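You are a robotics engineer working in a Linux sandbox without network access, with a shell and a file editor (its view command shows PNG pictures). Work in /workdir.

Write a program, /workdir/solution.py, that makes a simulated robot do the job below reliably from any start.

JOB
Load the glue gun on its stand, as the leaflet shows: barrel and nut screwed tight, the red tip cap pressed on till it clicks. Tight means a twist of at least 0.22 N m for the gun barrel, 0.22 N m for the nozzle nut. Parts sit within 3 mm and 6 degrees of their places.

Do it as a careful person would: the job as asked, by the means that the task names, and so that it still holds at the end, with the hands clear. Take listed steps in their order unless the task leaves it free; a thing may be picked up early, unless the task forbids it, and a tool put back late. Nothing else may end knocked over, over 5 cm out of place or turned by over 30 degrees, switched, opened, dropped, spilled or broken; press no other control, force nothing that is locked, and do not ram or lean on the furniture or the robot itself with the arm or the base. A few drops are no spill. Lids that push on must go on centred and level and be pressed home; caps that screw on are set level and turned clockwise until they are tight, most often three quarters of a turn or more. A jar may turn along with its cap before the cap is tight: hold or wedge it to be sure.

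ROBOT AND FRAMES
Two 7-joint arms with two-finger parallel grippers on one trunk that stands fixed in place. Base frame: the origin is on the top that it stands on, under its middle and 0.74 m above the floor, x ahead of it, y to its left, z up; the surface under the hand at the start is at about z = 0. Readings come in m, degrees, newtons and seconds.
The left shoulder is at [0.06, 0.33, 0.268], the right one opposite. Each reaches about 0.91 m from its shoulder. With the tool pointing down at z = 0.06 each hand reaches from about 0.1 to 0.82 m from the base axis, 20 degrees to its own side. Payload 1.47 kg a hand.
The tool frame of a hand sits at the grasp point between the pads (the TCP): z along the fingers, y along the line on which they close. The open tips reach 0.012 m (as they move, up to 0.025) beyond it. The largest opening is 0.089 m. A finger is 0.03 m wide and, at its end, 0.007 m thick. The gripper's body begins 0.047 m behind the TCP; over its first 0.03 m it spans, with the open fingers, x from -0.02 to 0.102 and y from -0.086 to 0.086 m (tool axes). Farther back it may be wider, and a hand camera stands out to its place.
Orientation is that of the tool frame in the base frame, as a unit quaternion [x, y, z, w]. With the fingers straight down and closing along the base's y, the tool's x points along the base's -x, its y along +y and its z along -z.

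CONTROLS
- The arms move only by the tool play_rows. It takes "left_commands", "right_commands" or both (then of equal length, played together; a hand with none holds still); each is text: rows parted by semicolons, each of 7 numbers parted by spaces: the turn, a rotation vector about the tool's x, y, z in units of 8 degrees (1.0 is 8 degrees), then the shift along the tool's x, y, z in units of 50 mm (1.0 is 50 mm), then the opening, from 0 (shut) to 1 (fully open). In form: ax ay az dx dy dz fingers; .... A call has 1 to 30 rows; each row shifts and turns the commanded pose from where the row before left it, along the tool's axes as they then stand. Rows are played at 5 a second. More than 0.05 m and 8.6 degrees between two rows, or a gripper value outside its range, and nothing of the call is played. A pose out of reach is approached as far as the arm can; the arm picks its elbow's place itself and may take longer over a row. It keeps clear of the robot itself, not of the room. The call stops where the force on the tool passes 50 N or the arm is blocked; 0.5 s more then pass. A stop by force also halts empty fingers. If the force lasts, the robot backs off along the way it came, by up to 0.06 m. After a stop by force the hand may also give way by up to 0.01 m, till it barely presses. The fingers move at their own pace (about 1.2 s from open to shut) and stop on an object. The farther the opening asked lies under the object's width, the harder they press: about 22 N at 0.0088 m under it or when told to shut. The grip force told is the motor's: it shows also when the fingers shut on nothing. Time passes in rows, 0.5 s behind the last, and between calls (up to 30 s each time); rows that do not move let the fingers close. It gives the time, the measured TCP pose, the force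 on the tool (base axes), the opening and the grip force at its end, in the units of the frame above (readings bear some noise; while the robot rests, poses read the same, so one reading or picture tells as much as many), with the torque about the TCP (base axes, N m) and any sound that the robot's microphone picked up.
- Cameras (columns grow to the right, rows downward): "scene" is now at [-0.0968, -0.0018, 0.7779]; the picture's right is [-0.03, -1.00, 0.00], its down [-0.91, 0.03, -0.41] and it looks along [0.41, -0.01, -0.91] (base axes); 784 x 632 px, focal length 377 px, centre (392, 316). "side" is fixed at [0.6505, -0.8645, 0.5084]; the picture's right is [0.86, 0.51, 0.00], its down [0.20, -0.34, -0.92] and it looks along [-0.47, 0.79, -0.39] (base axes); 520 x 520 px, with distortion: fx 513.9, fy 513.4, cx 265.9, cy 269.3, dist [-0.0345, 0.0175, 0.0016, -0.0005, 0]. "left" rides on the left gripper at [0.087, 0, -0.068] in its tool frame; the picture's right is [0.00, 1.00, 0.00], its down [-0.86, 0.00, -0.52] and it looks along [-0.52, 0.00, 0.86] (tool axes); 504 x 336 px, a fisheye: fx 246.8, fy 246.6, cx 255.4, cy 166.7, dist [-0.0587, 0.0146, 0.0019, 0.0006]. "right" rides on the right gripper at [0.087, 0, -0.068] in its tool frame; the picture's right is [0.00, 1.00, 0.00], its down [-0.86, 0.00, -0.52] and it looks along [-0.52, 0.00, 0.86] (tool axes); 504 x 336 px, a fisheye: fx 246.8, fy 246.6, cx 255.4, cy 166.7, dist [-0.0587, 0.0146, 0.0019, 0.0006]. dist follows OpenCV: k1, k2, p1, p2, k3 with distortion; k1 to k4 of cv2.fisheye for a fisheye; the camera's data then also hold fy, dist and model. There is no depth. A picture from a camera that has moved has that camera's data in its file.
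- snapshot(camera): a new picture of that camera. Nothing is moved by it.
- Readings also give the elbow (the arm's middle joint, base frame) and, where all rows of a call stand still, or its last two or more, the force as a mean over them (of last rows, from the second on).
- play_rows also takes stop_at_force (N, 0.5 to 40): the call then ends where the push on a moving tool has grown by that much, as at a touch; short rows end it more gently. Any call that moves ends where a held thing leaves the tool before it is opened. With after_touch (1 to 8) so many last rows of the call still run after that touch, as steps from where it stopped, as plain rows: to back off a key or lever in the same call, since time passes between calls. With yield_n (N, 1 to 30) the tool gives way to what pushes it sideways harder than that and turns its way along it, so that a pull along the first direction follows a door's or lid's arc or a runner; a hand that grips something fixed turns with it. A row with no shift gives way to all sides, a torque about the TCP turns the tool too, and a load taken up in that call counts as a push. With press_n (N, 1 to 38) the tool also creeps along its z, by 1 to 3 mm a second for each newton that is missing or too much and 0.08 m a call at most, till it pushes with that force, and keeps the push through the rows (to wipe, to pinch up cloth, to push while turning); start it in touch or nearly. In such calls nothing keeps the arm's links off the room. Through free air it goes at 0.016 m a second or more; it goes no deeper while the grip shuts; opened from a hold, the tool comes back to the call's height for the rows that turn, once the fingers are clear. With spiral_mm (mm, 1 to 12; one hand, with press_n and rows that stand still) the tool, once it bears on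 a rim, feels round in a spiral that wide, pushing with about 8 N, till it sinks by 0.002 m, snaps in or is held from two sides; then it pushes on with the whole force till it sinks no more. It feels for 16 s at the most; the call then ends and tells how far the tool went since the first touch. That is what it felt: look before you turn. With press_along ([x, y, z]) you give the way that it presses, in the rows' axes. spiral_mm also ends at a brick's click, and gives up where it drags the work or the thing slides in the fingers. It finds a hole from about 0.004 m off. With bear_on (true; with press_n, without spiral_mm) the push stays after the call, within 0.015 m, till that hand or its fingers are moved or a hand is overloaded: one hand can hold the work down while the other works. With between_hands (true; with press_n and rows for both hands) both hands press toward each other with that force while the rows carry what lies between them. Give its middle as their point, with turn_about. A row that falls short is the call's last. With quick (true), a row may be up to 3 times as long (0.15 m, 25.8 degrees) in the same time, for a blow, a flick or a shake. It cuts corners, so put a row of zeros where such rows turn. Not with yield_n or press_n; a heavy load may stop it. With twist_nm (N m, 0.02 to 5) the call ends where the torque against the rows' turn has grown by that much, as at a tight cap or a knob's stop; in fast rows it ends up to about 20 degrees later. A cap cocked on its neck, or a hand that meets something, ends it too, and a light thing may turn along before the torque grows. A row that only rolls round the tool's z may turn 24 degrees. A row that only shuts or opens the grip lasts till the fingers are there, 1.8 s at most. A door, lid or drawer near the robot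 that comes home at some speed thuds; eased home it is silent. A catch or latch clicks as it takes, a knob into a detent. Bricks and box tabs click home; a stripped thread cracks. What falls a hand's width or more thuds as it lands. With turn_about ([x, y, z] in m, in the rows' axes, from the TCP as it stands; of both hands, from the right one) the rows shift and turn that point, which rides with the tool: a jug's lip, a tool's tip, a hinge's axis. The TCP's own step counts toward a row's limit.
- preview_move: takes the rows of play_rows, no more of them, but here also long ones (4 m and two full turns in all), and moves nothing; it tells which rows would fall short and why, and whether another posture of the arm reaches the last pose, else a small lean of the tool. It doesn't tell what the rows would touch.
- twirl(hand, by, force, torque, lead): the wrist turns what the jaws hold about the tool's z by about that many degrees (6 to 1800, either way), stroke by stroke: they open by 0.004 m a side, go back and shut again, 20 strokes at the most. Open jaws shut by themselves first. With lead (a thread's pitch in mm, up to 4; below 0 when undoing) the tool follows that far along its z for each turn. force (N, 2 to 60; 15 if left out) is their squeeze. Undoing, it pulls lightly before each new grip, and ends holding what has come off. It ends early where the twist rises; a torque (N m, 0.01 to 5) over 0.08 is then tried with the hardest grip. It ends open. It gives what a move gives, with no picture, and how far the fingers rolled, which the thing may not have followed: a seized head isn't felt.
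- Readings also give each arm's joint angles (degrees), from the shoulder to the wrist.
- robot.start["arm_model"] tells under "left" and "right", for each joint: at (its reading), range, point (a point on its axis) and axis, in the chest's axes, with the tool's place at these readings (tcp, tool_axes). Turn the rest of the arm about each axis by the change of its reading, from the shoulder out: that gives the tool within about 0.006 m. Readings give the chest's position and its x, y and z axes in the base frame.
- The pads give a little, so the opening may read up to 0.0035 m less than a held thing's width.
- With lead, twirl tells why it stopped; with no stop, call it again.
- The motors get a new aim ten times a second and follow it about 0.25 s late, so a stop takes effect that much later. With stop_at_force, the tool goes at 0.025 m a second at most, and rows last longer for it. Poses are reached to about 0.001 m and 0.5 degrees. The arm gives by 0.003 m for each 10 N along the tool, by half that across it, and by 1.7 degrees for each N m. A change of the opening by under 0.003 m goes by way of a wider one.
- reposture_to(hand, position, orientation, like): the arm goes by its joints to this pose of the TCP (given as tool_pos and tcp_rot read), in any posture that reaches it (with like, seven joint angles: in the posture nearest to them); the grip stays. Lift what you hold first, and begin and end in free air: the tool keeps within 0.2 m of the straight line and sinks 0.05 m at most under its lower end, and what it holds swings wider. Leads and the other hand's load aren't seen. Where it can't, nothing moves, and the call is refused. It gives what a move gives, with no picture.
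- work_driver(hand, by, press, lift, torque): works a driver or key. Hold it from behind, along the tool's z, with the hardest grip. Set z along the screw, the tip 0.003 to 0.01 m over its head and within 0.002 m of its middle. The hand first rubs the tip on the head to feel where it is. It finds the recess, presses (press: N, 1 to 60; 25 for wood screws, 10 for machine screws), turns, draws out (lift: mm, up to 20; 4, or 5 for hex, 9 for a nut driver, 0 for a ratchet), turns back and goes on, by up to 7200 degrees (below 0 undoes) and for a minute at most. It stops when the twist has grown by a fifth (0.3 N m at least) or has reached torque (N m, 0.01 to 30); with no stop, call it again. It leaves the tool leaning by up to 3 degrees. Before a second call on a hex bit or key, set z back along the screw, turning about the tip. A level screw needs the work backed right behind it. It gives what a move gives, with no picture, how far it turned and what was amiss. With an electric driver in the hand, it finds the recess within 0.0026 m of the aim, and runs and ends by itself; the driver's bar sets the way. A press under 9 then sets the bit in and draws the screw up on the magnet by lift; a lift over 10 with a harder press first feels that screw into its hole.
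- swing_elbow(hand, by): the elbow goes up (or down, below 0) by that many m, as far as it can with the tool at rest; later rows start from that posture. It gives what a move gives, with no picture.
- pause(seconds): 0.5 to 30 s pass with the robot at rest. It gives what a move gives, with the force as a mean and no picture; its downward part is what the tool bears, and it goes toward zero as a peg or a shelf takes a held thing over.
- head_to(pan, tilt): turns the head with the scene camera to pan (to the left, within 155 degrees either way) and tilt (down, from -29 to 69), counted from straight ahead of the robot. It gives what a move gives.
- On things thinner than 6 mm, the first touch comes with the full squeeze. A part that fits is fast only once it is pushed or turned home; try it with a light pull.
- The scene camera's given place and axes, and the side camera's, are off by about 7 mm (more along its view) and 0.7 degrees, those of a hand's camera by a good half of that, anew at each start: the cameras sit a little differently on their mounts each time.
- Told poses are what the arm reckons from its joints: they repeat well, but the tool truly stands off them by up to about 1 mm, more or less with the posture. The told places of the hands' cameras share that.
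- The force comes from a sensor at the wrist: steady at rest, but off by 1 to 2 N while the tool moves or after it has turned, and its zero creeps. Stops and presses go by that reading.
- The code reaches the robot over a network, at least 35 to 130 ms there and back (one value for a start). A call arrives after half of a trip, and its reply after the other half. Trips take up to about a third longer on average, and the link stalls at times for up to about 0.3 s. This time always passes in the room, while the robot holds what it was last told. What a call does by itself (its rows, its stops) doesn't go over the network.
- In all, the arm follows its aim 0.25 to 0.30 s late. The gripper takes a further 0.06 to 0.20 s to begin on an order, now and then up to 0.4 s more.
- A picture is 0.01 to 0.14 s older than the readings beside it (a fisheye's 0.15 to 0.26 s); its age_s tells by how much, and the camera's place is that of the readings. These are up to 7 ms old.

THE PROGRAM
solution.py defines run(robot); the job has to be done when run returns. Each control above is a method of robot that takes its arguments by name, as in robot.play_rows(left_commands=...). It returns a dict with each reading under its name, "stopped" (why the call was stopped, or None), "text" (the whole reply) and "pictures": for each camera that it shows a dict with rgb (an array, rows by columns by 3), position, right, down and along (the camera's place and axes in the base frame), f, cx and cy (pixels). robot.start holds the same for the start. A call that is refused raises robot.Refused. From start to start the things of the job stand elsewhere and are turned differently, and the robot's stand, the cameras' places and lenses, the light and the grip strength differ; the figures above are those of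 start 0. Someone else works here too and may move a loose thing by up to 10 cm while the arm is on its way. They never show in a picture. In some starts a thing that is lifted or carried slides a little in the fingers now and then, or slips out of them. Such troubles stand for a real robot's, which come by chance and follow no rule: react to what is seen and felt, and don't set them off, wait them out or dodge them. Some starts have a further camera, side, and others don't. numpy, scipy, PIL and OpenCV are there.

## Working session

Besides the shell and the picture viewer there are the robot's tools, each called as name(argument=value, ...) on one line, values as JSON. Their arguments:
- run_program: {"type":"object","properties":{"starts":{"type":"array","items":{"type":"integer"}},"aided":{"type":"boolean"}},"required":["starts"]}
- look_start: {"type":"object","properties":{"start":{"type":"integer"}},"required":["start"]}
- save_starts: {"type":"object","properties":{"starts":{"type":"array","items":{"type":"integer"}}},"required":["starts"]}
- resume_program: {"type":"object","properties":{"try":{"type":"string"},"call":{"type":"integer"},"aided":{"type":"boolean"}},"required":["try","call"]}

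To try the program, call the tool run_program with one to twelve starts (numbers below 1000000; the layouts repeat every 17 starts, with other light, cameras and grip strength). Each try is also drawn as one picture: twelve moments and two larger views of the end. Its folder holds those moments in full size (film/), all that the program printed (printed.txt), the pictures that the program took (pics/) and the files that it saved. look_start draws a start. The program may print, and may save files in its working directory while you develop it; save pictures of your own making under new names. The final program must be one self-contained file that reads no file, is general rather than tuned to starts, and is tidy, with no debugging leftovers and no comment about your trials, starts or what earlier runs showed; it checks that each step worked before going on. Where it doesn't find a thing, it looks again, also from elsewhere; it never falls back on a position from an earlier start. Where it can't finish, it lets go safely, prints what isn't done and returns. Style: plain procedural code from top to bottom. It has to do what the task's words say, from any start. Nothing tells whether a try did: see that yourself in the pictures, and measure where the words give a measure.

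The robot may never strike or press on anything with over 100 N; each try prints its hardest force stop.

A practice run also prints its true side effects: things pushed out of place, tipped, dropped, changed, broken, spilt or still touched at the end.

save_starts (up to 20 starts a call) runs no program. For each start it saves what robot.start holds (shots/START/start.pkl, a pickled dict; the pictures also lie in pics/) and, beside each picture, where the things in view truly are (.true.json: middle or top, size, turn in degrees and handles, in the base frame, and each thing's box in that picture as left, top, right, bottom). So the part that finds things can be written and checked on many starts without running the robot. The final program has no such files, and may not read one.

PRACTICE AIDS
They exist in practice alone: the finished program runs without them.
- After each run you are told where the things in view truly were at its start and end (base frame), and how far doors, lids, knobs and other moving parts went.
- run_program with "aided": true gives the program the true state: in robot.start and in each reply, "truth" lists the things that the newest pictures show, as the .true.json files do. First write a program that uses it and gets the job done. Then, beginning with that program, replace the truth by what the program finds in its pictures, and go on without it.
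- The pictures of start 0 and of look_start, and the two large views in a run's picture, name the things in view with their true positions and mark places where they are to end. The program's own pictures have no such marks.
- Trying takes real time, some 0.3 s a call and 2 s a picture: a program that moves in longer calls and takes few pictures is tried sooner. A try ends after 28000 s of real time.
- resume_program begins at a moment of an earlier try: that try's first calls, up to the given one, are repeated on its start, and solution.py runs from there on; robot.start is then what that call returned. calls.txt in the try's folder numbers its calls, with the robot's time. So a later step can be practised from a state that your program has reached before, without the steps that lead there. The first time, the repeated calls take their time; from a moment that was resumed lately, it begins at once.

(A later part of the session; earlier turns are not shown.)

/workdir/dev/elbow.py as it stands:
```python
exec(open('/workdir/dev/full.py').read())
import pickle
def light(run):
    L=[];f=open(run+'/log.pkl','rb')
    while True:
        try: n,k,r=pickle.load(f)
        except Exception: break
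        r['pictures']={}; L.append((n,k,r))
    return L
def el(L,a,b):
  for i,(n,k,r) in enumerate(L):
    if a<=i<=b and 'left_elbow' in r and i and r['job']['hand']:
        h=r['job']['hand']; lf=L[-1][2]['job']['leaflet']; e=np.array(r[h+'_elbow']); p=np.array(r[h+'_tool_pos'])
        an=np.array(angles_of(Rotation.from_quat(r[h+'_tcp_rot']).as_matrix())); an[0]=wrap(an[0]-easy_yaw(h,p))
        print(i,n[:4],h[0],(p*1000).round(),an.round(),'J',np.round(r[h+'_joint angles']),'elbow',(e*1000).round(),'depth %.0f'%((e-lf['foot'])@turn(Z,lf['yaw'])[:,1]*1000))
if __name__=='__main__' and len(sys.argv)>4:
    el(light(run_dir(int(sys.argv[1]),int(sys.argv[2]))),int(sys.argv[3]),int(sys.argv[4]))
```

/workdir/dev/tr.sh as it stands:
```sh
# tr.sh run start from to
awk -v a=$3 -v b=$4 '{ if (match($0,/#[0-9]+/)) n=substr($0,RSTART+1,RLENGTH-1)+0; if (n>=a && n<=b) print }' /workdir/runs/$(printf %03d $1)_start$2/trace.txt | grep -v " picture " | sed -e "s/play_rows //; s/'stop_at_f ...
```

```bash
cd /workdir && cat src/b2_find.py src/c_motion.py
```

```text
# ---------------------------------------------------------------- calibrating on the stand

def screw_map(view, place, reach, step):
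    """How much each spot round a place looks like a screw head: a dark socket in a bright ring."""
    span = np.arange(-round(reach / step), round(reach / step) + 1) * step
    spots = (place + grid(span, span, [0])).reshape(len(span), len(span), 3)
    pixels = project(view, spots)
    light = sample(view['light'], pixels)
    socket = cv2.GaussianBlur(light, (0, 0), 1.9 * MM / step) - cv2.GaussianBlur(light, (0, 0), 1.1 * MM / step)
    return spots, socket * cv2.erode(sample(view['free'], pixels), np.ones((9, 9)))


def sight_screws(views, stand):
    """Finds the stand's turn and, for each view and screw, the screw's pixel."""
    maps = [cv2.dilate(screw_map(view, at_height(stand, SCREWS[0, 2]), 0.11, MM / 2)[1], np.ones((11, 11)))
            for view in views]
    shifts = grid(np.arange(-35, 36), np.arange(-35, 36), [0]) * MM

    def scores_at(yaw):
        cells = ((0.11 + SCREWS @ turn(Z, yaw).T + shifts[:, None]) * 2 / MM).round().astype(int)
        return np.array([np.sort(socket[cells[..., 0], cells[..., 1]])[:, :2].sum(axis=1) for socket in maps])

    yaw = max(range(180), key=lambda yaw: scores_at(yaw).max(axis=1).sum())
    marks = []
    for view, shift in zip(views, shifts[scores_at(yaw).argmax(axis=1)]):
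        for screw in SCREWS:
            spots, socket = screw_map(view, stand + shift + turn(Z, yaw) @ screw, 0.0115, MM / 10)
            spots, socket = spots[65:-65, 65:-65].reshape(-1, 3), socket[65:-65, 65:-65].ravel()
            if socket.max() > 0.01:
                marks.append((view, screw, project(view, spots[socket.argmax()])))
    return yaw, marks


def solve_mount(views, stand):
    """Gives the camera's mounting error and the stand's pose, or None if the screws don't agree."""
    yaw, marks = sight_screws(views, stand)

    def misses(x):
        place, rotation = at_height(x[6:8], 0), turn(Z, x[8])
        seen = [project(mounted(view, x[:6]), place + rotation @ screw) - pixel for view, screw, pixel in marks]
        return np.concatenate([x[:3] / 0.05, x[3:6] / 0.05, *seen])

    x = np.r_[np.zeros(6), stand[:2], yaw]
    for loss in ('soft_l1', 'cauchy'):
        x = least_squares(misses, x, loss=loss, f_scale=0.4, x_scale='jac').x
    agreeing = (np.linalg.norm(misses(x)[6:].reshape(-1, 2), axis=1) < 1).sum()
    foot = at_height(x[6:8], 0)

    def brass(yaw):
        inlet = foot + (INLET + grid([-0.002, 0.002], [-0.008, 0, 0.008], [0])) @ turn(Z, yaw).T
        return sum(sample(view['colours']['yellow'], project(mounted(view, x[:6]), inlet)[None]).sum() for view in views)

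    return (x[:6], dict(foot=foot, yaw=max(x[8], x[8] + 180, key=brass))) if agreeing >= 15 else None


# ---------------------------------------------------------------- keeping clear

def finger_points(width):
    """Points on the fingers in the tool frame."""
    half, tip, across = width / 2, tip_reach(width), np.linspace(-PAD_HALF, PAD_HALF, 5)
    return np.vstack([grid(across, [half, half + 0.008, -half, -half - 0.008], [tip, tip - 0.01]),
                      grid(across, [half, half + 0.016, -half, -half - 0.016], [tip - 0.02, tip - 0.04])])


def housing_points(width):
    """Points on the knuckles, the wrist and the camera in the tool frame."""
    out = width / 2 + np.array([0.025, 0.043])
    ring = unit(grid([-1, 0, 1], [-1, 0, 1], [0]))
    wrist = [(0.03, 0.047), (0.045, 0.1), (0.055, 0.16), (0.06, 0.22), (0.08, 0.29)]
    return np.vstack([grid([-0.018, 0, 0.018], [*out, *-out], [tip_reach(width) - 0.05, -0.06, -0.09]),
                      *[ring * radius - back * Z for radius, back in wrist],
                      grid([0.075, 0.09, 0.108], [-0.022, 0, 0.022], [-0.058, -0.1]),
                      grid([0.055], [0], [-0.09]), grid([-0.057], [-0.028, 0, 0.028], [-0.075, -0.12])])


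def gun_axis(job):
    """The foot of the gun's axis as the working arm reckons it."""
    return job['stand by'].get(job['hand'], job['stand'])['foot']


def from_gun(job, place):
    return np.linalg.norm((place - gun_axis(job))[:2])


def seated(job, name):
    return dict(name=name, foot=at_height(gun_axis(job), STEPS[name]['seat'] * MM), axis=Z)


def block_of(body):
    half = np.linalg.norm(body['axis'][:2]) * length_of(body['name']) / 2
    return block(middle_of(body), body_points(body)[:, 2].max(), radius_of(body['name']), heading(body['axis']), (half, 0))


def robot_blocks():
    columns = [block(shoulder, top, radius) for shoulder in SHOULDER.values() for top, radius in ((0.02, 0.063), (0.36, 0.055))]
    pole = [block([0, 0], 0.08, 0.05), block([0, 0], 0.102, 0.005, 0, (0.071, 0.02)), block([-0.09, 0], 1, 0.035, 0, (0.065, 0))]
    return columns + pole


def plate_block(job):
    return block(job['stand']['foot'], PLATE[2], 0, job['stand']['yaw'], PLATE[:2])


def obstacles(job, skip=None):
    """Everything on the table but the leaflet and the part to skip. A part that is lost may be on the gun."""
    stand, yaw, rack = job['stand']['foot'], job['stand']['yaw'], job['rack']
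    blocks = [plate_block(job), block(stand + turn(Z, yaw) @ INLET, 0.031, 0, yaw, (0.007, 0.014)),
              block(stand, 0.04, 0.028), block(stand, 0.052, 0.022), block(stand, 0.064, 0.005),
              block(rack['foot'], RACK[2], 0, rack['yaw'], RACK[:2])]
    blocks += [block(rack['foot'] + turn(Z, rack['yaw']) @ X * along, 0.029, 0.0095) for along in (RACK_PEG, -RACK_PEG)]
    lost = [name for name in [job['step']] if name not in (None, skip, *job['loose']) and not job['held']]
    for name in job['fitted'] + lost:
        foot = STEPS[name]['seat' if name in job['fitted'] else 'over'] * MM
        blocks += [block(stand, foot + height, radius) for radius, height in outline_of(name)[1:]]
    blocks += [block_of(body) for name, body in job['loose'].items() if name != skip]
    return np.array(robot_blocks() + blocks)


def from_wall(job, points):
    """The wall is behind the leaflet; the stand is screwed down square to it."""
    yaw = job['leaflet']['yaw'] + wrap(4 * (job['stand']['yaw'] - job['leaflet']['yaw'])) / 4
    return WALL_BEHIND - np.max((points - job['leaflet']['foot']) @ turn(Z, yaw)[:, 1])


def clearance(job, points, blocks):
    """The least distance of the points from the blocks, the leaflet and the wall behind it."""
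    across, depth, up = ((points - job['leaflet']['foot']) @ turn(Z, job['leaflet']['yaw'])).T
    lean = np.radians(BOARD_LEAN)
    from_board = np.max([up * np.sin(lean) - depth * np.cos(lean), np.abs(across) - BOARD_HALF,
                         up - BOARD_LENGTH * np.cos(lean)], axis=0)
    return min(gaps(points, blocks).min(), from_board.min(), from_wall(job, points))


# ---------------------------------------------------------------- moving

def command(job, control, **arguments):
    reply = job['now'] = getattr(job['robot'], control)(**arguments)
    job['heard'] += str(reply.get('heard', ''))
    return reply


def tool_axes(yaw, pitch=0, bank=0):
    """Fingers down, the hand's camera looking along yaw; pitch leans the fingers that way, bank across it."""
    return turn(Z, yaw) @ turn(X, bank) @ turn(Y, 180 - pitch)


def angles_of(axes):
    """Gives yaw, pitch and bank."""
    yaw, bank, tilt = Rotation.from_matrix(axes).as_euler('ZXY', degrees=True)
    return yaw, wrap(180 - tilt), bank


def easy_yaw(hand, place):
    """The yaw that leaves the wrist in the middle of its range; roll is counted from it."""
    return heading(SHOULDER[hand] - place)


def from_shoulder(hand, place):
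    return np.linalg.norm((place - SHOULDER[hand])[:2])


def to_wrist(hand, place, axes):
    """From the shoulder to the wrist joint, which lies behind the tool and is set off toward the shoulder."""
    behind = place - 0.247 * axes[:, 2] - SHOULDER[hand]
    return behind - 0.076 * unit(behind * (X + Y))


def within_reach(hand, place, nearest, farthest):
    """The spot of the table nearest to a place that lies so far from the hand's shoulder."""
    shoulder = at_height(SHOULDER[hand], 0)
    return shoulder + unit(at_height(place, 0) - shoulder) * np.clip(from_shoulder(hand, place), nearest, farthest)


def measured_pose(job):
    now, hand = job['now'], job['hand']
    return np.array(now[hand + '_tool_pos']), Rotation.from_quat(now[hand + '_tcp_rot']).as_matrix()


def measured_width(job):
    return job['now'][job['hand'] + '_gripper_width']


def steps_through(job, poses, longest, widest):
    """The way from the present aim through the poses, as pairs of a turn and a shift in the tool's axes."""
    (place, axes), steps = job['aim'], []
    for next_place, next_axes in poses:
        rotation = Rotation.from_matrix(axes.T @ next_axes).as_rotvec(degrees=True)
        count = int(max(np.linalg.norm(next_place - place) / longest, np.linalg.norm(rotation) / widest)) + 1
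        for i in range(count):
            current = axes @ Rotation.from_rotvec(rotation * i / count, degrees=True).as_matrix()
            steps.append((rotation / count, (next_place - place) @ current / count))
        place, axes = next_place, next_axes
    return steps


def as_rows(job, steps):
    rows = [[*rotation / 8, *shift / 0.05, min(job['opening'] / FULL_OPEN, 1)] for rotation, shift in steps]
    return {job['hand'] + '_commands': '; '.join(' '.join('%.6f' % v for v in row) for row in rows)}


def move(job, poses, **options):
    """Takes the working hand through the poses. Gives whether it ran them to their end."""
    steps = steps_through(job, poses, 0.025 if job['held'] else 0.045, 8.4)
    for first in range(0, len(steps), 30):
        reply = command(job, 'play_rows', **as_rows(job, steps[first:first + 30]), **options)
        if reply['stopped'] or 'out of reach' in reply['text']:
            break
    job['bumps'] += any(word in str(reply['stopped']) for word in ('blocked', 'limit'))
    place, axes = measured_pose(job)
    off = Rotation.from_matrix(axes.T @ poses[-1][1]).magnitude()
    job['aim'] = np.round(place, 3), axes if off > 0.008 or reply['stopped'] else poses[-1][1]
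    return not reply['stopped'] and np.linalg.norm(place - poses[-1][0]) < 0.008 and off < 0.03


def set_opening(job, width):
    job['opening'] = width
    move(job, [job['aim']])


def move_straight(job, place, step=0.04, **options):
    """Goes to a place in rows no longer than step, and comes to rest."""
    start, axes = job['aim']
    places = np.linspace(start, place, int(np.linalg.norm(place - start) / step) + 2)[1:]
    return move(job, [(spot, axes) for spot in [*places, place]], **options)


def lift(job, by, step=0.04, **options):
    return move_straight(job, job['aim'][0] + by * Z, step, **options)


def clear_height(job, poses, over_table):
    """The TCP's least height at which the hand and its load clear everything in these poses."""
    width = max(job['opening'], measured_width(job))
    points = np.vstack([finger_points(width), housing_points(width)] + [body_points(body) for body in [job['held']] if body])
    swept = np.vstack([points @ axes.T + at_height(place, 0) for place, axes in poses])
    height, blocks = over_table - swept[:, 2].min(), obstacles(job)
    wrists = np.array([to_wrist(job['hand'], at_height(place, 0), axes) for place, axes in poses])
    while height < 0.38 and (clearance(job, swept + height * Z, blocks) < 0.02
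                             or np.linalg.norm(wrists + height * Z, axis=1).min() < SPANS[0] - 0.01):
        height += 0.01
    return height


def route(job, place, axes):
    """Poses that lead up, across and down to a pose.

    A load is kept as low as the way allows. The empty hand passes over any part, wherever that may stand by now.
    """
    hand, (start, start_axes) = job['hand'], job['aim']
    first, last = np.array(angles_of(start_axes)), np.array(angles_of(axes))
    wrist = job['now'][hand + '_joint angles'][6] * (1 if hand == 'left' else -1)
    first[0] = wrist + wrap(first[0] - easy_yaw(hand, start) - wrist)
    last[0] = wrap(last[0] - easy_yaw(hand, place))
    nearest = min(0.25, from_shoulder(hand, start), from_shoulder(hand, place))
    count = min(int(max(np.linalg.norm((place - start)[:2]) / 0.04, np.abs(last - first).max() / 16)) + 2, 13)
    level = []
    for spot, (roll, pitch, bank) in zip(np.linspace(start, place, count), np.linspace(first, last, count)):
        spot = within_reach(hand, spot, nearest, 1)
        level.append((spot, tool_axes(easy_yaw(hand, spot) + roll, pitch, bank)))
    tallest = 0 if job['held'] else max([length_of(name) for name in STEPS if name not in job['fitted']], default=0)
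    needed = np.array([start[2], *[clear_height(job, leg, tallest + 0.02) for leg in zip(level, level[1:])], place[2]])
    heights = np.minimum(np.maximum.accumulate(needed), np.maximum.accumulate(needed[::-1])[::-1])
    return [(spot + height * Z, frame) for (spot, frame), *pair in zip(level, heights, heights[1:])
            for height in dict.fromkeys(pair)][1:]


def clears_wall(job, poses):
    """Whether the elbow keeps off the wall on the way; the arm follows each step with the least turn of its joints."""
    hand, rooms = job['hand'], []
    model, angles = job['robot'].start['arm_model'][hand], job['now'][hand + '_joint angles']
    for rotation, shift in steps_through(job, poses, 0.006, 2):
        points, axes = arm_joints(model, angles)
        elbow = points[2:4, None] + np.outer([-1, 1], axes[3]) * ELBOW_HALF + job['now']['chest position']
        rooms.append(from_wall(job, elbow))
        jacobian = np.hstack([axes[:7], np.cross(axes[:7], points[7] - points[:7])]).T
        angles = angles + np.linalg.pinv(jacobian) @ np.r_[rotation @ axes[7:], np.degrees(shift @ axes[7:])]
    return min(rooms) > min(ELBOW_RADIUS + 0.02, rooms[0] - 0.005)


def reachable(job, poses):
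    rows = as_rows(job, steps_through(job, poses, 1, 170))
    return clears_wall(job, poses) and 'would fall short' not in job['robot'].preview_move(**rows)['text']


def raise_elbow(job):
    """Brings the elbow back up if it has drifted to one side."""
    hand = job['hand']
    if abs(unit(np.cross(Z, to_wrist(hand, *job['aim']))) @ (job['now'][hand + '_elbow'] - SHOULDER[hand])) > 0.09:
        command(job, 'swing_elbow', hand=hand, by=0.1)


def travel(job, place, axes):
    """Goes to a pose and comes to rest there. Gives whether it got there."""
    if job['bumps'] > 2:
        raise RuntimeError('the arm keeps meeting something')
    poses = route(job, place, axes) + [(place, axes)]
    return clears_wall(job, poses) and move(job, poses)


def reposture(job, place, roll):
    """Takes the arm by its joints to a pose with the fingers down and the elbow up."""
    hand = job['hand']
    sign = 1 if hand == 'right' else -1
    axes = tool_axes(easy_yaw(hand, place) + roll)
    like = [sign * heading(place - SHOULDER[hand]), -20, 0, 120, 0, 80, -sign * roll]
    command(job, 'reposture_to', hand=hand, position=[float(v) for v in place], like=[float(v) for v in like],
            orientation=[float(v) for v in Rotation.from_matrix(axes).as_quat()])
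    job['aim'] = measured_pose(job)


def entry_place(job):
    """Where the hand comes out and goes back: high over the stand."""
    return at_height(within_reach(job['hand'], job['stand']['foot'], 0.28, 0.45), 0.36)


def park(job):
    """Folds the working arm above its own shoulder, out of the way and out of the head's view."""
    hand = job['hand']
    if hand:
        if 'stand' in job:
            way_back = route(job, entry_place(job), tool_axes(easy_yaw(hand, entry_place(job))))
            raise_elbow(job)
            if clears_wall(job, way_back):
                move(job, way_back)
        if job['aim'][0][2] < 0.34:
            lift(job, 0.35 - job['aim'][0][2])
        reposture(job, at_height(SHOULDER[hand], 0.55) + 0.18 * X, -90 if hand == 'left' else 90)
        job['hand'] = None


def select_hand(job, hand):
    job['hand'] = hand
    job['aim'], job['opening'] = measured_pose(job), FULL_OPEN


def work_with(job, hand):
    """Brings this hand over the stand; only one arm is out at a time."""
    if job['hand'] != hand:
        park(job)
        select_hand(job, hand)
        reposture(job, entry_place(job), 0)


def option(job, hand, place, axes, widths, blocks, cost=0):
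    """A pose for a hand, with a cost for being cramped, twisted, at the end of its reach, near the other arm or the wall."""
    fingers = np.vstack([finger_points(width) for width in widths]) @ axes.T + place
    housing = housing_points(max(widths)) @ axes.T + place
    room = min(clearance(job, fingers, blocks), clearance(job, housing, blocks) - 0.003, housing[:, 2].min())
    span = np.linalg.norm(to_wrist(hand, place, axes))
    to_other = min(from_shoulder(hand, point * [1, -1, 1]) for point in (place, place - 0.25 * axes[:, 2]))
    yaw, pitch, bank = angles_of(axes)
    cost += 0.03 / max(room, 0.003) + 5000 * max(0.004 - room, 0)
    cost += 800 * max(SPANS[0] - span, 0, span - SPANS[1]) + 200 * max(0.3 - to_other, 0)
    cost += 8 * (from_wall(job, SHOULDER[hand]) < 0.35)
    cost += (wrap(yaw - easy_yaw(hand, place)) / 110) ** 4 + (pitch / 60) ** 2 + (bank / 15) ** 2
    return dict(hand=hand, place=np.round(place, 3), axes=axes, cost=cost, room=room)


def avoid(options, failed):
    """Raises the cost of the options that are like one that has failed."""
    for other in options:
        if other['hand'] == failed['hand']:
            apart = np.linalg.norm(other['axes'] - failed['axes']) + 10 * np.linalg.norm(other['place'] - failed['place'])
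            other['cost'] += 20 * np.exp(-3 * apart) + 3 * (other['axes'][:, 2] @ failed['axes'][:, 2] > 0.99)


def choose(job, options, failed=()):
    """Gives the cheapest option that the arm can follow, and brings out the hand for it."""
    options = [candidate for candidate in options if candidate['room'] > -0.003]
    for earlier in failed:
        avoid(options, earlier)
    raise_elbow(job)
    for _ in range(40 if options else 0):
        best = min(options, key=lambda candidate: candidate['cost'] + 6 * (candidate['hand'] != job['hand']))
        opening = job['opening']
        work_with(job, best['hand'])
        job['opening'] = opening
        if reachable(job, route(job, best['place'], best['axes'])):
            return best
        avoid(options, best)
    raise RuntimeError('neither hand gets there')


def look(job):
    hand = job['hand']
    picture = job['robot'].snapshot(camera=hand)['pictures'][hand]
    view = hand_view(picture, job['now'], hand, job['mount'].get(hand, np.zeros(6)), job['leaflet'])
    return dict(view, blocks=obstacles(job, job['step']))


def look_from_above(job, place, roll, height=0.2):
    """Takes a picture from over a place, or from as near to that as the arm gets."""
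    hand = job['hand']
    job['opening'] = FULL_OPEN
    raise_elbow(job)
    for inward, share in itertools.product((0, 0.05, 0.1, 0.15), (1, 0.5)):
        spot = within_reach(hand, place + inward * unit((gun_axis(job) - place) * (X + Y)), 0.22, 0.6)
        axes = tool_axes(easy_yaw(hand, spot) + roll * share)
        spot = at_height(spot, max(height, clear_height(job, [(spot, axes)], 0)))
        if spot[2] < 0.38 and reachable(job, route(job, spot, axes)):
            travel(job, spot, axes)
            break
    return look(job)


def look_from_head(job):
    picture = job['robot'].snapshot(camera='scene')['pictures']['scene']
    view = scene_view(picture, job['now'], job['robot'].start['arm_model'])
    return dict(view, eye=view['eye'] + job['head error'])
```

```bash
cd /workdir && cat src/d_main.py
```

```text
# ---------------------------------------------------------------- finding the parts

def find_fixtures(job):
    """Finds the leaflet, the stand and the rack from the head, which turns if it has to."""
    for pan in (None, 0, -35, 35):
        if pan is not None:
            command(job, 'head_to', pan=pan, tilt=60)
        view = look_from_head(job)
        leaflet = find_leaflet(view)
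        stand = best_of(refit([view], rough, leaflet) for rough in search([view], 'stand', leaflet))
        rack = find_rack(view, leaflet)
        if leaflet['score'] > 0.4 and min(stand['score'], rack['score']) > SEEN:
            job.update(leaflet=leaflet, stand=dict(foot=stand['foot'], yaw=leaflet['yaw']), rack=rack)
            return view
    raise RuntimeError('the stand, the rack and the leaflet are not all in sight')


def calibrate(job, hand):
    """Looks at the stand from all round to learn how this hand's camera sits. Gives these views."""
    work_with(job, hand)
    views = []
    for extra in (0, -25, 25):
        for roll, height in ((-60, 0.25), (-90, 0.14), (0, 0.14), (90, 0.14), (120, 0.25)):
            views.append(look_from_above(job, job['stand']['foot'], roll + extra, height))
        solved = solve_mount(views, job['stand']['foot'])
        if solved:
            job['mount'][hand], job['stand by'][hand] = solved
            return [mounted(view, job['mount'][hand]) for view in views]
    raise RuntimeError("the stand's screws can't be made out")


def survey(job):
    """Parks the arms, calibrates both hand cameras and finds where everything stands."""
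    for hand in SHOULDER:
        select_hand(job, hand)
        park(job)
    overview = find_fixtures(job)
    views = []
    for hand in sorted(SHOULDER, key=lambda hand: -from_shoulder(hand, job['stand']['foot'])):
        views += calibrate(job, hand)
    job['head error'] = gun_axis(job) - job['stand']['foot']
    job['stand'] = job['stand by'][job['hand']]
    overview['eye'] = overview['eye'] + job['head error']
    for thing, pattern_of in (('leaflet', leaflet_pattern), ('rack', rack_pattern)):
        guess = dict(job[thing], foot=job[thing]['foot'] + job['head error'])
        job[thing] = fit_fixture(views, pattern_of, guess, 0.02, np.arange(-2, 2.1, 0.5))
    spot_parts(job, overview, views)
    for name in STEPS:
        guess = job['loose'].get(name)
        if not guess or guess['score'] < CERTAIN:
            locate(job, name, guess and middle_of(guess))


def spot_parts(job, overview, views):
    """Notes the parts in sight, the most striking ones first. It takes three views for the full score."""
    for name in ('disc', 'cap', 'nut', 'seal', 'cartridge', 'barrel', 'nozzle'):
        guesses = distinct(sightings(job, [overview], name)[:5] + sightings(job, views[::2], name)[:3])
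        fits = [refit(views, guess, job['leaflet'], 0.015) for guess in guesses]
        for body in fits:
            body['score'] *= min(len(seeing(views, body_points(body), job['leaflet'])) / 3, 1)
        if best_of(fits)['score'] > LIKELY:
            job['loose'][name] = best_of(fits)


def plausible(job, bodies, core=0.5):
    """Leaves out those whose core would sit inside something else."""
    return [body for body in bodies if body['name'] == 'seal' or clearance(
        job, middle_of(body) + np.vstack([(body_points(body) - middle_of(body)) * share for share in (0, core / 2, core)]),
        obstacles(job, body['name'])) > -0.003]


def sightings(job, views, name, **where):
    """Where the views seem to show a part, the best first."""
    return distinct(refit(views, rough, job['leaflet']) for rough in plausible(job, search(views, name, job['leaflet'], **where))[:12])


def settle(job, views, body):
    """Fits a part closely: as it was found if the views allow it, else raised or leaning. One view alone is never sure."""
    views = seeing(views, body_points(body), job['leaflet'])
    if len(views) < 2:
        return best_of(plausible(job, [dict(body, score=min(0.75 * body['score'], SEEN))], 0.9))
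    body = fit_body(views, body, [X, Y], 0.002)
    raised = fit_body(views, body, [X, Y, Z], 0.012)
    across = unit(np.cross(body['axis'], X if abs(body['axis'][2]) > 0.5 else Z))
    leaning = fit_turned(views, raised, [X, Y, Z], [across, np.cross(across, body['axis'])], (12, 12, 6, 3))
    raised['score'] -= 0.06 if body['name'] == 'seal' else 0.12
    leaning['score'] -= 0.1 if body['name'] == 'seal' else 0.2
    fits = [body, raised, leaning]
    return best_of(fits if from_gun(job, body['foot']) < 0.01 else plausible(job, fits, 0.9))


def search_gun(job, views, name):
    """The best match for a part anywhere on its way down the gun."""
    half = (STEPS[name]['over'] - STEPS[name]['seat']) * MM / 2
    middle = middle_of(seated(job, name)) + half * Z
    guesses = [body_at(name, middle, Z)] + (leaning_seals(middle) if name == 'seal' else [])
    return best_of(fit_body(views, fit_body(views, guess, [Z], half), [X, Y, Z], 0.005) for guess in guesses)


def identify(job, views, name, place):
    """The best match for a part round a place: standing or fallen, on the table, on the stand or on the gun."""
    guesses = sightings(job, views, name, near=place)
    near, rings = (middle_of(guesses[0]), 0) if best_of(guesses)['score'] > 0.75 else (place, 2)
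    guesses += sightings(job, views, name, fallen=True, near=near, rings=rings)
    for fallen in (False, True) if from_gun(job, near) < 0.1 + rings * TILE else ():
        raised = sightings(job, views, name, fallen=fallen, near=gun_axis(job), rings=1, floor=PLATE[2])
        guesses += [body for body in raised if gaps(at_height(middle_of(body), 0)[None], [plate_block(job)]) < 0.002]
    if name == job['step'] and from_gun(job, place) < 0.05:
        guesses.append(search_gun(job, views, name))
    best = best_of(settle(job, views, guess) for guess in ranked(guesses)[:5])
    return right_way_round(seeing(views, body_points(best), job['leaflet']), best) if best['score'] else best


def inspect(job, name, place, again=True):
    """Looks at a place from three sides. Gives the best match for the part anywhere near."""
    hand = job['hand']
    if not hand or from_shoulder(hand, place) > 0.68 or from_shoulder(hand, place * [1, -1, 1]) < 0.3:
        work_with(job, min(SHOULDER, key=lambda hand: from_shoulder(hand, place)))
    over_all = STEPS[name]['over'] * MM + length_of(name) + 0.03 if from_gun(job, place) < 0.05 else 0
    views = [look_from_above(job, place, roll, max(over_all, 0.16)) for roll in (-100, 0, 100)]
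    found = identify(job, views, name, place)
    if again and found['score'] > LIKELY and np.linalg.norm((middle_of(found) - place)[:2]) > 0.04:
        return inspect(job, name, middle_of(found), False)
    keep_track(job, views, name)
    return found


def places_to_search(job, name, last_place):
    """Where a part was last, where the head seems to see it, what the head can't see, and then the whole table."""
    if last_place is not None:
        yield last_place
    park(job)
    overview = look_from_head(job)
    guesses = distinct(sightings(job, [overview], name) + sightings(job, [overview], name, fallen=True))
    yield from [middle_of(guess) for guess in guesses[:8]]
    yield from [0.12 * X] + [at_height(shoulder, 0) + 0.15 * X for shoulder in SHOULDER.values()]
    sweep = grid([0.25, 0.42, 0.59], np.arange(-3, 4) * 0.18, [0])
    yield from sorted(sweep[~behind_leaflet(job['leaflet'], sweep, overview['eye'])], key=lambda place: from_gun(job, place))


def locate(job, name, last_place):
    """Finds a part wherever it is. A doubtful match counts only if the search brings no better one."""
    job['loose'].pop(name, None)
    visited, found = [], []
    for place in places_to_search(job, name, last_place):
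        if all(np.linalg.norm((place - other)[:2]) > 0.08 for other in visited[1:]):
            visited.append(place)
            found.append(inspect(job, name, place))
        if found[-1]['score'] > CERTAIN:
            break
    if best_of(found)['score'] <= SEEN:
        raise RuntimeError('the %s is nowhere to be seen' % name)
    job['loose'][name] = best_of(found)


def keep_track(job, views, skip):
    """Notes the new place of any other part near the hand that has been moved."""
    for name, body in job['loose'].items():
        near = np.linalg.norm((body['foot'] - views[0]['tcp'])[:2]) < 0.2
        if name != skip and near and seeing(views, body_points(body), job['leaflet'], 0.9):
            still_there = refit(views, body, job['leaflet'])['score']
            if still_there < SEEN:
                found = best_of(sightings(job, views, name, near=body['foot']))
                if found['score'] > max(SEEN + 0.2, still_there + 0.3):
                    job['loose'][name] = found


# ---------------------------------------------------------------- taking a part

def in_tool_frame(job, body):
    place, axes = measured_pose(job)
    return dict(body, foot=(body['foot'] - place) @ axes, axis=body['axis'] @ axes)


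def held_body(job):
    place, axes = measured_pose(job)
    return dict(job['held'], foot=place + axes @ job['held']['foot'], axis=axes @ job['held']['axis'])


def skew_of(axis):
    """The pitch of the tool at which an axis, given in the tool frame, stands upright."""
    return np.degrees(np.arctan2(-axis[0], -axis[2]))


def grip_on(body, grip, axes, aside):
    """The TCP at which the pads hold enough of the part, above what it rests on and short of its foot."""
    axis, up, (low, high) = body['axis'] @ axes, Z @ axes, grip['hold']
    shifts = grid(np.arange(-24, 25), [0], np.arange(-24, 25)) * MM
    tips = grip['tips'] * MM * axis + aside * X + shifts
    line = np.outer(np.linspace(low, high, 20), axis * MM) - tips[:, None]
    contact = ((np.abs(line[..., 0]) < PAD_HALF - MM) * ramp(-line[..., 2], 0, 0.005) * (line[..., 2] > -0.035)).mean(axis=1)
    lacking = np.maximum(1 - contact / min(12 / (high - low), 0.7, contact.max()), 0)
    lowest = body['foot'][2] + tips @ up - np.abs(up[:2]) @ [PAD_HALF, grip['width'] * MM / 2 + PLAY + 0.007]
    beyond = np.maximum((low + 1) * MM - tips @ axis + PAD_HALF * abs(axis[0]), 0) / MM * (body['axis'][2] > -0.5)
    cost = 20 * lacking ** 2 + 100 * ramp(lacking, 0.6, 1) + 0.1 * beyond ** 2 + 20 * np.linalg.norm(shifts, axis=1)
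    places = tips - tip_reach(grip['width'] * MM) * Z
    toward_palm = places[:, 2] - ((body_points(body) - body['foot']) @ axes)[:, 2].min()
    cost += 1000 * ((lowest < max(body_points(body)[:, 2].min(), 0) + 0.0009) | (toward_palm > 0.035) | (lacking > 0.85))
    for radius, height in outline_of(body['name']):
        if 'ends' not in grip and 2 * radius > (grip['width'] + 4) * MM:
            flange = height * axis + np.outer(np.linspace(-0.9, 0.9, 7), radius * np.cross(axis, Y)) - tips[:, None]
            cost += 1000 * ((np.abs(flange[..., 0]) < PAD_HALF + 1.5 * MM) & (flange[..., 2] < 1.5 * MM)).any(axis=1)
    return body['foot'] + axes @ places[cost.argmin()], cost.min()


def closing_directions(body, grip):
    """Yaw and bank of the ways in which the fingers can close on a part."""
    axis = body['axis']
    first = unit(np.cross(axis, Z if abs(axis[2]) < 0.999 else X))
    directions = [axis, -axis] if 'ends' in grip else [turn(axis, angle) @ first for angle in range(0, 360, 10)]
    return [(heading(way) - 90, np.degrees(np.arcsin(way[2]))) for way in directions if abs(way[2]) < 0.51]


def grasp_options(job, body):
    """Ways to take a part; each further grip that it will need before it can be mounted costs extra."""
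    name, upright = body['name'], body['axis'][2] > 0.5
    blocks = obstacles(job, name)
    blocks = blocks[gaps(at_height(middle_of(body), 0)[None], blocks)[0] > -0.003]
    pitches, asides = ((0, -12, 12, -25, 25, -38, 38), (0, -0.007, 0.007)) if upright else (range(-65, 40, 5), [0])
    plays, options = (PLAY, PLAY / 2) if upright else (2.4 * PLAY, PLAY, PLAY / 2), []
    for grip in GRIPS[name][:1 if upright else None]:
        for (yaw, bank), pitch, aside in itertools.product(closing_directions(body, grip), pitches, asides):
            axes = tool_axes(yaw, pitch, bank)
            place, cost = grip_on(body, grip, axes, aside)
            held = dict(body, foot=(body['foot'] - place) @ axes, axis=body['axis'] @ axes, grip=grip)
            later, quarters = next_pitch(held)
            cost += 8 * (not square(held)) + 25 * quarters + 1.5 * (aside != 0) + (later / 60) ** 2 + max(later - 30, 0) / 5
            if grip is GRIPS[name][0] or quarters:
                for hand, play in itertools.product(SHOULDER, plays):
                    widths = grip['width'] * MM + np.array([0, 2 * play])
                    extra = 3 * plays.index(play) + 5 * GRIPS[name].index(grip)
                    options.append(dict(option(job, hand, place, axes, widths, blocks, cost + extra), grip=grip, play=play))
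    return options


def next_pitch(held):
    """The pitch at which a held part is put down, and by how many quarter turns it is then short of upright."""
    skew = skew_of(held['axis'])
    if 'ends' in held['grip']:
        return 0, 1
    if held['name'] == 'seal':
        return (0 if abs(held['axis'][2]) > 0.65 else np.sign(wrap(2 * skew)) * 30), 0
    ways = [(wrap(skew - 90 * quarters), abs(quarters)) for quarters in (0, 1, -1, 2)]
    return next(way for way in ways if PITCHES[0] < way[0] < PITCHES[1])


def holding(job, grip):
    return abs(measured_width(job) - grip['width'] * MM) < 0.004


def confirm(job, views, body):
    """Fits a part anew; one that these views can't show is taken to be where it was."""
    return refit(views, body, job['leaflet']) if seeing(views, body_points(body), job['leaflet'], 0.7) else body


def take(job, name):
    """Takes a loose part. Gives False if it wasn't where it was last seen or the grip missed it."""
    body, job['opening'] = job['loose'][name], FULL_OPEN
    grasp = choose(job, grasp_options(job, body))
    roll = wrap(angles_of(grasp['axes'])[0] - easy_yaw(job['hand'], grasp['place']))
    views = [look_from_above(job, middle_of(body), roll)]
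    keep_track(job, views, name)
    body = confirm(job, views, body)
    if body['score'] < LIKELY:
        return False
    if name == 'seal':
        settled = settle(job, [look_from_above(job, middle_of(body), side, 0.07) for side in (-80, 80)], body)
        body = settled if settled['score'] > SEEN else body
    job['loose'][name] = body
    grasp = choose(job, grasp_options(job, body), job['tried'])
    job['tried'].append(grasp)
    job['opening'] = grasp['grip']['width'] * MM + 2 * grasp['play']
    tips = (finger_points(job['opening']) @ grasp['axes'].T)[:, 2].min()
    if not travel(job, at_height(grasp['place'], body_points(body)[:, 2].max() + 0.012 - tips), grasp['axes']):
        return False
    close = confirm(job, [look(job)], body)
    if close['score'] < LIKELY:
        return False
    place = np.round(grasp['place'] + close['foot'] - body['foot'], 3)
    move(job, [(at_height(place, job['aim'][0][2]), grasp['axes'])] * 2)
    move_straight(job, place, stop_at_force=5)
    if job['aim'][0][2] < place[2] + 0.002:
        set_opening(job, 0)
        if holding(job, grasp['grip']):
            held = in_tool_frame(job, close)
            axis = unit(held['axis'] * (Y if 'ends' in grasp['grip'] else X + Z))
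            job['held'] = dict(body_at(name, middle_of(held) * (X + Z), axis), grip=grasp['grip'])
            job['held']['score'] = fit_in_fingers(job, [look(job)])['score']
            del job['loose'][name], job['tried'][:]
            return True
    let_go(job, name, grasp['grip'])
    return False


def fit_in_fingers(job, views):
    """Matches the held part where it was gripped; in the fingers' shadow only its edges count."""
    return fit_body(views, dict(held_body(job), colour='any'), measured_pose(job)[1].T[:2], 0.001)


def check_hold(job):
    """Looks how the part sits in the fingers now. Gives False if they have lost their hold."""
    if not holding(job, job['held']['grip']):
        return False
    views = [look(job)]
    steady = fit_in_fingers(job, views)
    if steady['score'] < 0.75 * job['held']['score']:
        slid = fit_body(views, steady, measured_pose(job)[1].T[1:], 0.02)
        if slid['score'] > steady['score'] + 0.15:
            held = in_tool_frame(job, slid)
            job['held'].update(foot=held['foot'] * [1, 0, 1], axis=held['axis'], score=held['score'])
    return True


def square(held):
    """Whether a part sits in the fingers well enough to go onto the gun."""
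    return -held['axis'][2] > np.cos(np.radians(3)) and abs(held['foot'][0]) < (0.002 if held['name'] in SCREWED else 0.012)


def let_go(job, name, grip):
    """Opens the fingers and lifts them off the part."""
    set_opening(job, max(measured_width(job), grip['width'] * MM) + 2 * PLAY)
    job['held'] = None
    lift(job, length_of(name) - GRIPS[name][0]['tips'] * MM + 0.015, 0.02)


def put_down_options(job):
    """Ways to set the held part on a free spot of the table, as nearly upright as the wrist allows."""
    held, hand = job['held'], job['hand']
    pitch, quarters = next_pitch(held)
    widths, blocks = [held['grip']['width'] * MM + 2 * PLAY], obstacles(job)
    fingers, options = finger_points(measured_width(job)), []
    for spot in gun_axis(job) + grid(np.linspace(-0.21, 0.21, 15), np.linspace(-0.21, 0.21, 15), [0]):
        room = clearance(job, spot[None], blocks * [1, 1, 1, 1, 1, 1, 1, 100]) - radius_of(held['name'])
        for roll in range(-150, 151, 30) if room > 0.015 and 0.26 < from_shoulder(hand, spot) < 0.58 else ():
            axes = tool_axes(easy_yaw(hand, spot) + roll, pitch)
            place = at_height(spot - axes @ middle_of(held), -(np.vstack([body_points(held), fingers]) @ axes.T)[:, 2].min())
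            cost = 0.15 / max(min(room, clearance(job, (body_points(held) @ axes.T + place) * (X + Y), blocks)), 0.001)
            pick = tool_axes(heading(axes @ held['axis']), -55) if quarters == 1 else tool_axes(easy_yaw(hand, spot) + roll)
            cost += 2 * option(job, hand, at_height(spot, 0.025), pick, widths, blocks)['cost']
            options.append(option(job, hand, place, axes, widths, blocks, cost))
    return options


def put_down(job):
    """Sets the held part on the table. Gives where it went, also if it slips out on the way."""
    held, options = job['held'], put_down_options(job)
    for _ in range(4):
        down = choose(job, options)
        arrived = travel(job, down['place'] + 0.02 * Z, down['axes'])
        if arrived:
            tips = (finger_points(measured_width(job)) @ down['axes'].T)[:, 2].min()
            move_straight(job, at_height(down['place'], -tips - 0.003), 0.0015, stop_at_force=TOUCH)
        if arrived or measured_width(job) < 0.003:
            spot = middle_of(held_body(job))
            let_go(job, held['name'], held['grip'])
            return spot
        avoid(options, down)
    raise RuntimeError("the %s can't be put down" % held['name'])


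# ---------------------------------------------------------------- putting a part on the gun

def over_gun(job, foot_height, axes):
    """The TCP that puts the held part's foot on the gun's axis."""
    return np.round(at_height(gun_axis(job), foot_height) - axes @ job['held']['foot'], 3)


def bring_to_gun(job):
    """Carries the held part to just over the gun. Gives False if it was lost on the way."""
    hand, step = job['hand'], STEPS[job['held']['name']]
    blocks = obstacles(job)
    blocks = blocks[gaps(gun_axis(job)[None], blocks)[0] > 0]
    options = []
    for roll in range(-120, 121, 15):
        axes = tool_axes(easy_yaw(hand, gun_axis(job)) + roll)
        options.append(option(job, hand, over_gun(job, step['seat'] * MM, axes), axes,
                              [measured_width(job) + 2 * PLAY], blocks, abs(roll) / 100))
    axes = choose(job, options)['axes']
    return travel(job, over_gun(job, step['over'] * MM + 0.025, axes), axes) and check_hold(job)


def press(job, force, **options):
    move(job, [job['aim']] * 10, press_n=force, **options)


def is_down(job, within=0.002):
    name = job['held']['name']
    return held_body(job)['foot'][2] < STEPS[name]['rest'] * MM + within or (name == 'cap' and 'snap' in job['heard'])


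def lower_home(job):
    """Lowers the held part till it bears, feeling gently for the way in if it catches. Gives whether it is down."""
    name, grip, axes = job['held']['name'], job['held']['grip'], job['aim'][1]
    over, rest = STEPS[name]['over'] * MM, STEPS[name]['rest'] * MM
    entry, bottom = over_gun(job, min(over + 0.004, held_body(job)['foot'][2]), axes), over_gun(job, rest - 0.003, axes)[2]
    move(job, [(at_height(entry, job['aim'][0][2]), axes), (entry, axes), (entry, axes)], stop_at_force=TOUCH)
    for force in (TOUCH, TOUCH, TOUCH, 12):
        if holding(job, grip) and not is_down(job):
            move_straight(job, at_height(job['aim'][0], bottom), max((over - rest) / 27, 0.001), stop_at_force=force)
        if holding(job, grip) and not is_down(job):
            press(job, force, spiral_mm=4)
        if np.linalg.norm((job['aim'][0] - entry)[:2]) > 0.0025 and not is_down(job):
            move_straight(job, at_height(entry, job['aim'][0][2] + 0.002))
    return holding(job, grip) and is_down(job, 0.0035)


def screw(job, by, torque):
    """Turns the part clockwise. Gives why the turning stopped early, if it did."""
    reply = command(job, 'twirl', hand=job['hand'], by=by, force=20, torque=torque, lead=THREAD_LEAD)
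    job['aim'] = measured_pose(job)
    return reply['stopped']


def screw_tight(job):
    """Screws the part on till it is tight, then snugs it against its stop. Gives whether it got tight."""
    for _ in range(4):
        stopped = screw(job, 900, TIGHT)
        if stopped:
            break
    if 'torque asked' not in str(stopped):
        return False
    screw(job, 60, SNUG)
    return True


def height_on_gun(job, name):
    """Looks at the gun. Gives how far the part sits over its seat, or None if it isn't on the gun."""
    guess = dict(seated(job, name), foot=seated(job, name)['foot'] + 0.008 * Z)
    found = fit_body([look(job)], guess, [Z, measured_pose(job)[1][:, 1]], 0.012)
    off = found['foot'] - seated(job, name)['foot']
    return off[2] if found['score'] > 0.3 and np.linalg.norm(off[:2]) < 0.003 else None


def mount_part(job):
    """Seats the held part, screws or clicks it home, lets go and checks it. Gives whether all is well."""
    name, grip = job['held']['name'], job['held']['grip']
    fast = lower_home(job)
    if not fast and holding(job, grip):
        if move_straight(job, over_gun(job, STEPS[name]['over'] * MM + 0.025, job['aim'][1]), stop_at_force=20):
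            return False
    if fast and name in SCREWED:
        fast = screw_tight(job)
    if fast and name in ('nozzle', 'cap'):
        press(job, 15)
    if fast and name == 'cap' and 'snap' not in job['heard']:
        press(job, 30)
        fast = 'snap' in job['heard']
    let_go(job, name, grip)
    height = height_on_gun(job, name)
    return fast and height is not None and abs(height) < 0.004


def do_step(job, name):
    """Takes the part and mounts it. One that sits badly in the fingers is put down and taken anew."""
    job['step'], job['heard'] = name, ''
    for _ in range(10):
        place = middle_of(job['loose'][name])
        if take(job, name):
            on_gun = from_gun(job, held_body(job)['foot']) < 0.003
            if square(job['held']) and (on_gun or bring_to_gun(job)) and square(job['held']) and mount_part(job):
                job['fitted'].append(name)
                return
            if job['held'] and measured_width(job) > 0.003:
                place = put_down(job)
            else:
                place, job['held'] = measured_pose(job)[0], None
        locate(job, name, place)
    raise RuntimeError("the %s won't go on" % name)


def withdraw(job):
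    """Sets down what is still held, if need be right where the hand is, and takes the arm out of the way."""
    if job['held']:
        try:
            put_down(job)
        except (RuntimeError, job['robot'].Refused):
            move_straight(job, at_height(job['aim'][0], 0.02), 0.004, stop_at_force=TOUCH)
            let_go(job, job['held']['name'], job['held']['grip'])
    try:
        park(job)
    except job['robot'].Refused:
        print('The arm stays raised where it is.')


def run(robot):
    job = {'robot': robot, 'now': robot.start, 'heard': '', 'bumps': 0, 'hand': None, 'held': None, 'step': None,
           'head error': np.zeros(3), 'mount': {}, 'stand by': {}, 'loose': {}, 'fitted': [], 'tried': []}
    try:
        survey(job)
        for name in STEPS:
            do_step(job, name)
        print('The glue gun is loaded.')
    except (RuntimeError, robot.Refused) as trouble:
        print('Stopped: %s. Not done: %s.' % (trouble, ', '.join(name for name in STEPS if name not in job['fitted'])))
    withdraw(job)
```

```bash
cd /workdir && cat dev/wall.py; cat dev/logger.py; cat dev/s.sh; ls; ls runs 2>/dev/null | tail -12
```

```text
import sys
_a=sys.argv[1:]; sys.argv=sys.argv[:1]
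exec(open('/workdir/dev/elbow.py').read())
for run in sorted(sum([glob.glob('/workdir/runs/%03d_*'%int(a)) for a in _a],[])):
    L=light(run); job=L[-1][2]['job']; R=[]; M=pickle.load(open('/workdir/dev/moves.pkl','rb'))[1]; press=set()
    for i,(n,k,r) in enumerate(L):
        if 'left_elbow' in r:
            press|={l.split(':')[1] for l in r['text'].split('\n') if 'hardest' in l}
            for h in SHOULDER:
                P,A=arm_joints(M[h],r[h+'_joint angles']); R.append((round(1000*(from_wall(job,P[2:4,None]+np.outer([-1,1],A[3])*.065)-.055)),i,h[0]))
    print(run[-8:],min(R),press or '',end=' | ')


import pickle as _pickle, time as _time
_run = run
_NM={'disc':'pusher disc','cartridge':'short glue cartridge','barrel':'gun barrel','seal':'neck seal','nozzle':'bead nozzle','nut':'nozzle nut','cap':'tip cap'}
_T=open('trace.txt','w')
def _p(*a): print(*a,file=_T,flush=True)
def _s(x):
    if isinstance(x,dict):
        if 'robot' in x: return ''
        if 'rgb' in x: return 'view'
        if 'cost' in x: return '<%s %s roll %.0f pitch %.0f bank %.0f cost %.1f room %.0f %s>'%(x['hand'],_s(x['place']),wrap(angles_of(x['axes'])[0]-easy_yaw(x['hand'],x['place'])),*angles_of(x['axes'])[1:],x['cost'],x['room']*1000,'w%g p%g'%(x['grip']['width'],x['play']*1000) if 'grip' in x else '')
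        return '{'+' '.join(('' if k in('name','foot') else k+':')+_s(v) for k,v in x.items() if k!='grip' and not(k=='axis' and v[2]>.99999))+'}'
    if isinstance(x,np.ndarray): return '['+' '.join('%.1f'%(v*1000) for v in x.ravel())+']'
    if isinstance(x,(list,tuple)): return '('+','.join(_s(v) for v in x[:2])+('..%d'%len(x) if len(x)>2 else '')+')'
    if isinstance(x,(float,np.floating)): return '%.4g'%x
    return str(x)
class _Log:
    def __init__(s, robot):
        s._r = robot; s.start = robot.start; s.Refused = robot.Refused; s._f = open('log.pkl', 'wb'); s.n = 0; s.t=0
        s._put('start', {}, robot.start)
    def _put(s, n, k, r):
        r = dict(r); r['pictures'] = {c: dict(p, rgb=cv2.imencode('.png', p['rgb'])[1]) for c, p in r.get('pictures', {}).items()}
        if _G.get('job'): r['job']={a:b for a,b in _G['job'].items() if a not in('robot','now')}
        _pickle.dump((n, k, r), s._f); s._f.flush()
    def __getattr__(s, n):
        def call(**k):
            r = getattr(s._r, n)(**k); s._put(n, k, r); s.n += 1; s.t=r.get('time',s.t)
            h=_G['job']['hand']
            if n=='preview_move' and 'short' in r['text']: _p('    #%d'%s.n,r['text'][:170])
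            if n=='snapshot': _p('    #%d picture'%s.n,k['camera'])
            if h and (n=='swing_elbow' or 'out of reach' in r['text'] or r.get('stopped') or r.get('heard') or n=='twirl' or 'press_n' in k or 'stop_at_force' in k): _p('    #%d t=%.0f'%(s.n,s.t),n,{a:b for a,b in k.items() if 'comm' not in a},_s(np.array(r[h+'_tool_pos'])),'F',r[h+'_wrist_force'],'w',r[h+'_gripper_width'],r[h+'_grasp_force'],str(r['stopped'])[:90],'HEARD '+str(r['heard']) if 'heard' in r else '',r.get('fingers rolled',''),'OUT OF REACH'*('out of reach' in r['text']))
            return r
        return call
_G={}
def _wrap(n):
    f=globals()[n]
    def g(*a,**k):
        if isinstance(a[0],dict) and 'robot' in a[0]: _G['job']=a[0]
        t0=_time.process_time(); r=f(*a,**k); L=_G['log']; job=_G['job']
        if n!='select_hand':
            _p('#%d t=%.0f'%(L.n,L.t),n,' '.join(_s(x) for x in a if not isinstance(x,list)),'->',_s(r),'| held '+_s(job['held']) if n in('take','check_hold') else '\n'.join(['']+[_s(job[q]) for q in('leaflet','rack','stand by','mount')]+[_s(b) for b in job['loose'].values()]) if n=='survey' else '','cpu %.0f'%(_time.process_time()-t0))
        return r
    globals()[n]=g
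for _n in 'select_hand survey settle inspect locate choose take check_hold put_down lower_home screw_tight height_on_gun do_step'.split(): _wrap(_n)
def run(robot):
    _G['log']=_Log(robot)
    _run(_G['log'])
# short trace: s.sh run start from to
sh dev/tr.sh $1 $2 $3 $4 ${5:-165} | grep -v "settle\|SHORT\|check_hold\|lower_home\|sf: [45]}.* [0-9.]*$" | awk '{k=$3; if(k=="choose"){c=$0; next} if(c!=""){print c; c=""} print}' | sed 's/ t=[0-9]*//; s/  */ /g; s/bank -*0 //; s/\.[0-9]\([] ]\)/\1/g'
__pycache__
an0.py
an1.py
build.sh
dev
pics
runs
shots
solution.py
src
src_old1
src_old2
start0
024_start133
024_start135
025_start126
026_start126
026_start137
026_start140
026_start143
026_start144
026_start148
026_start151
026_start160
026_start167
```

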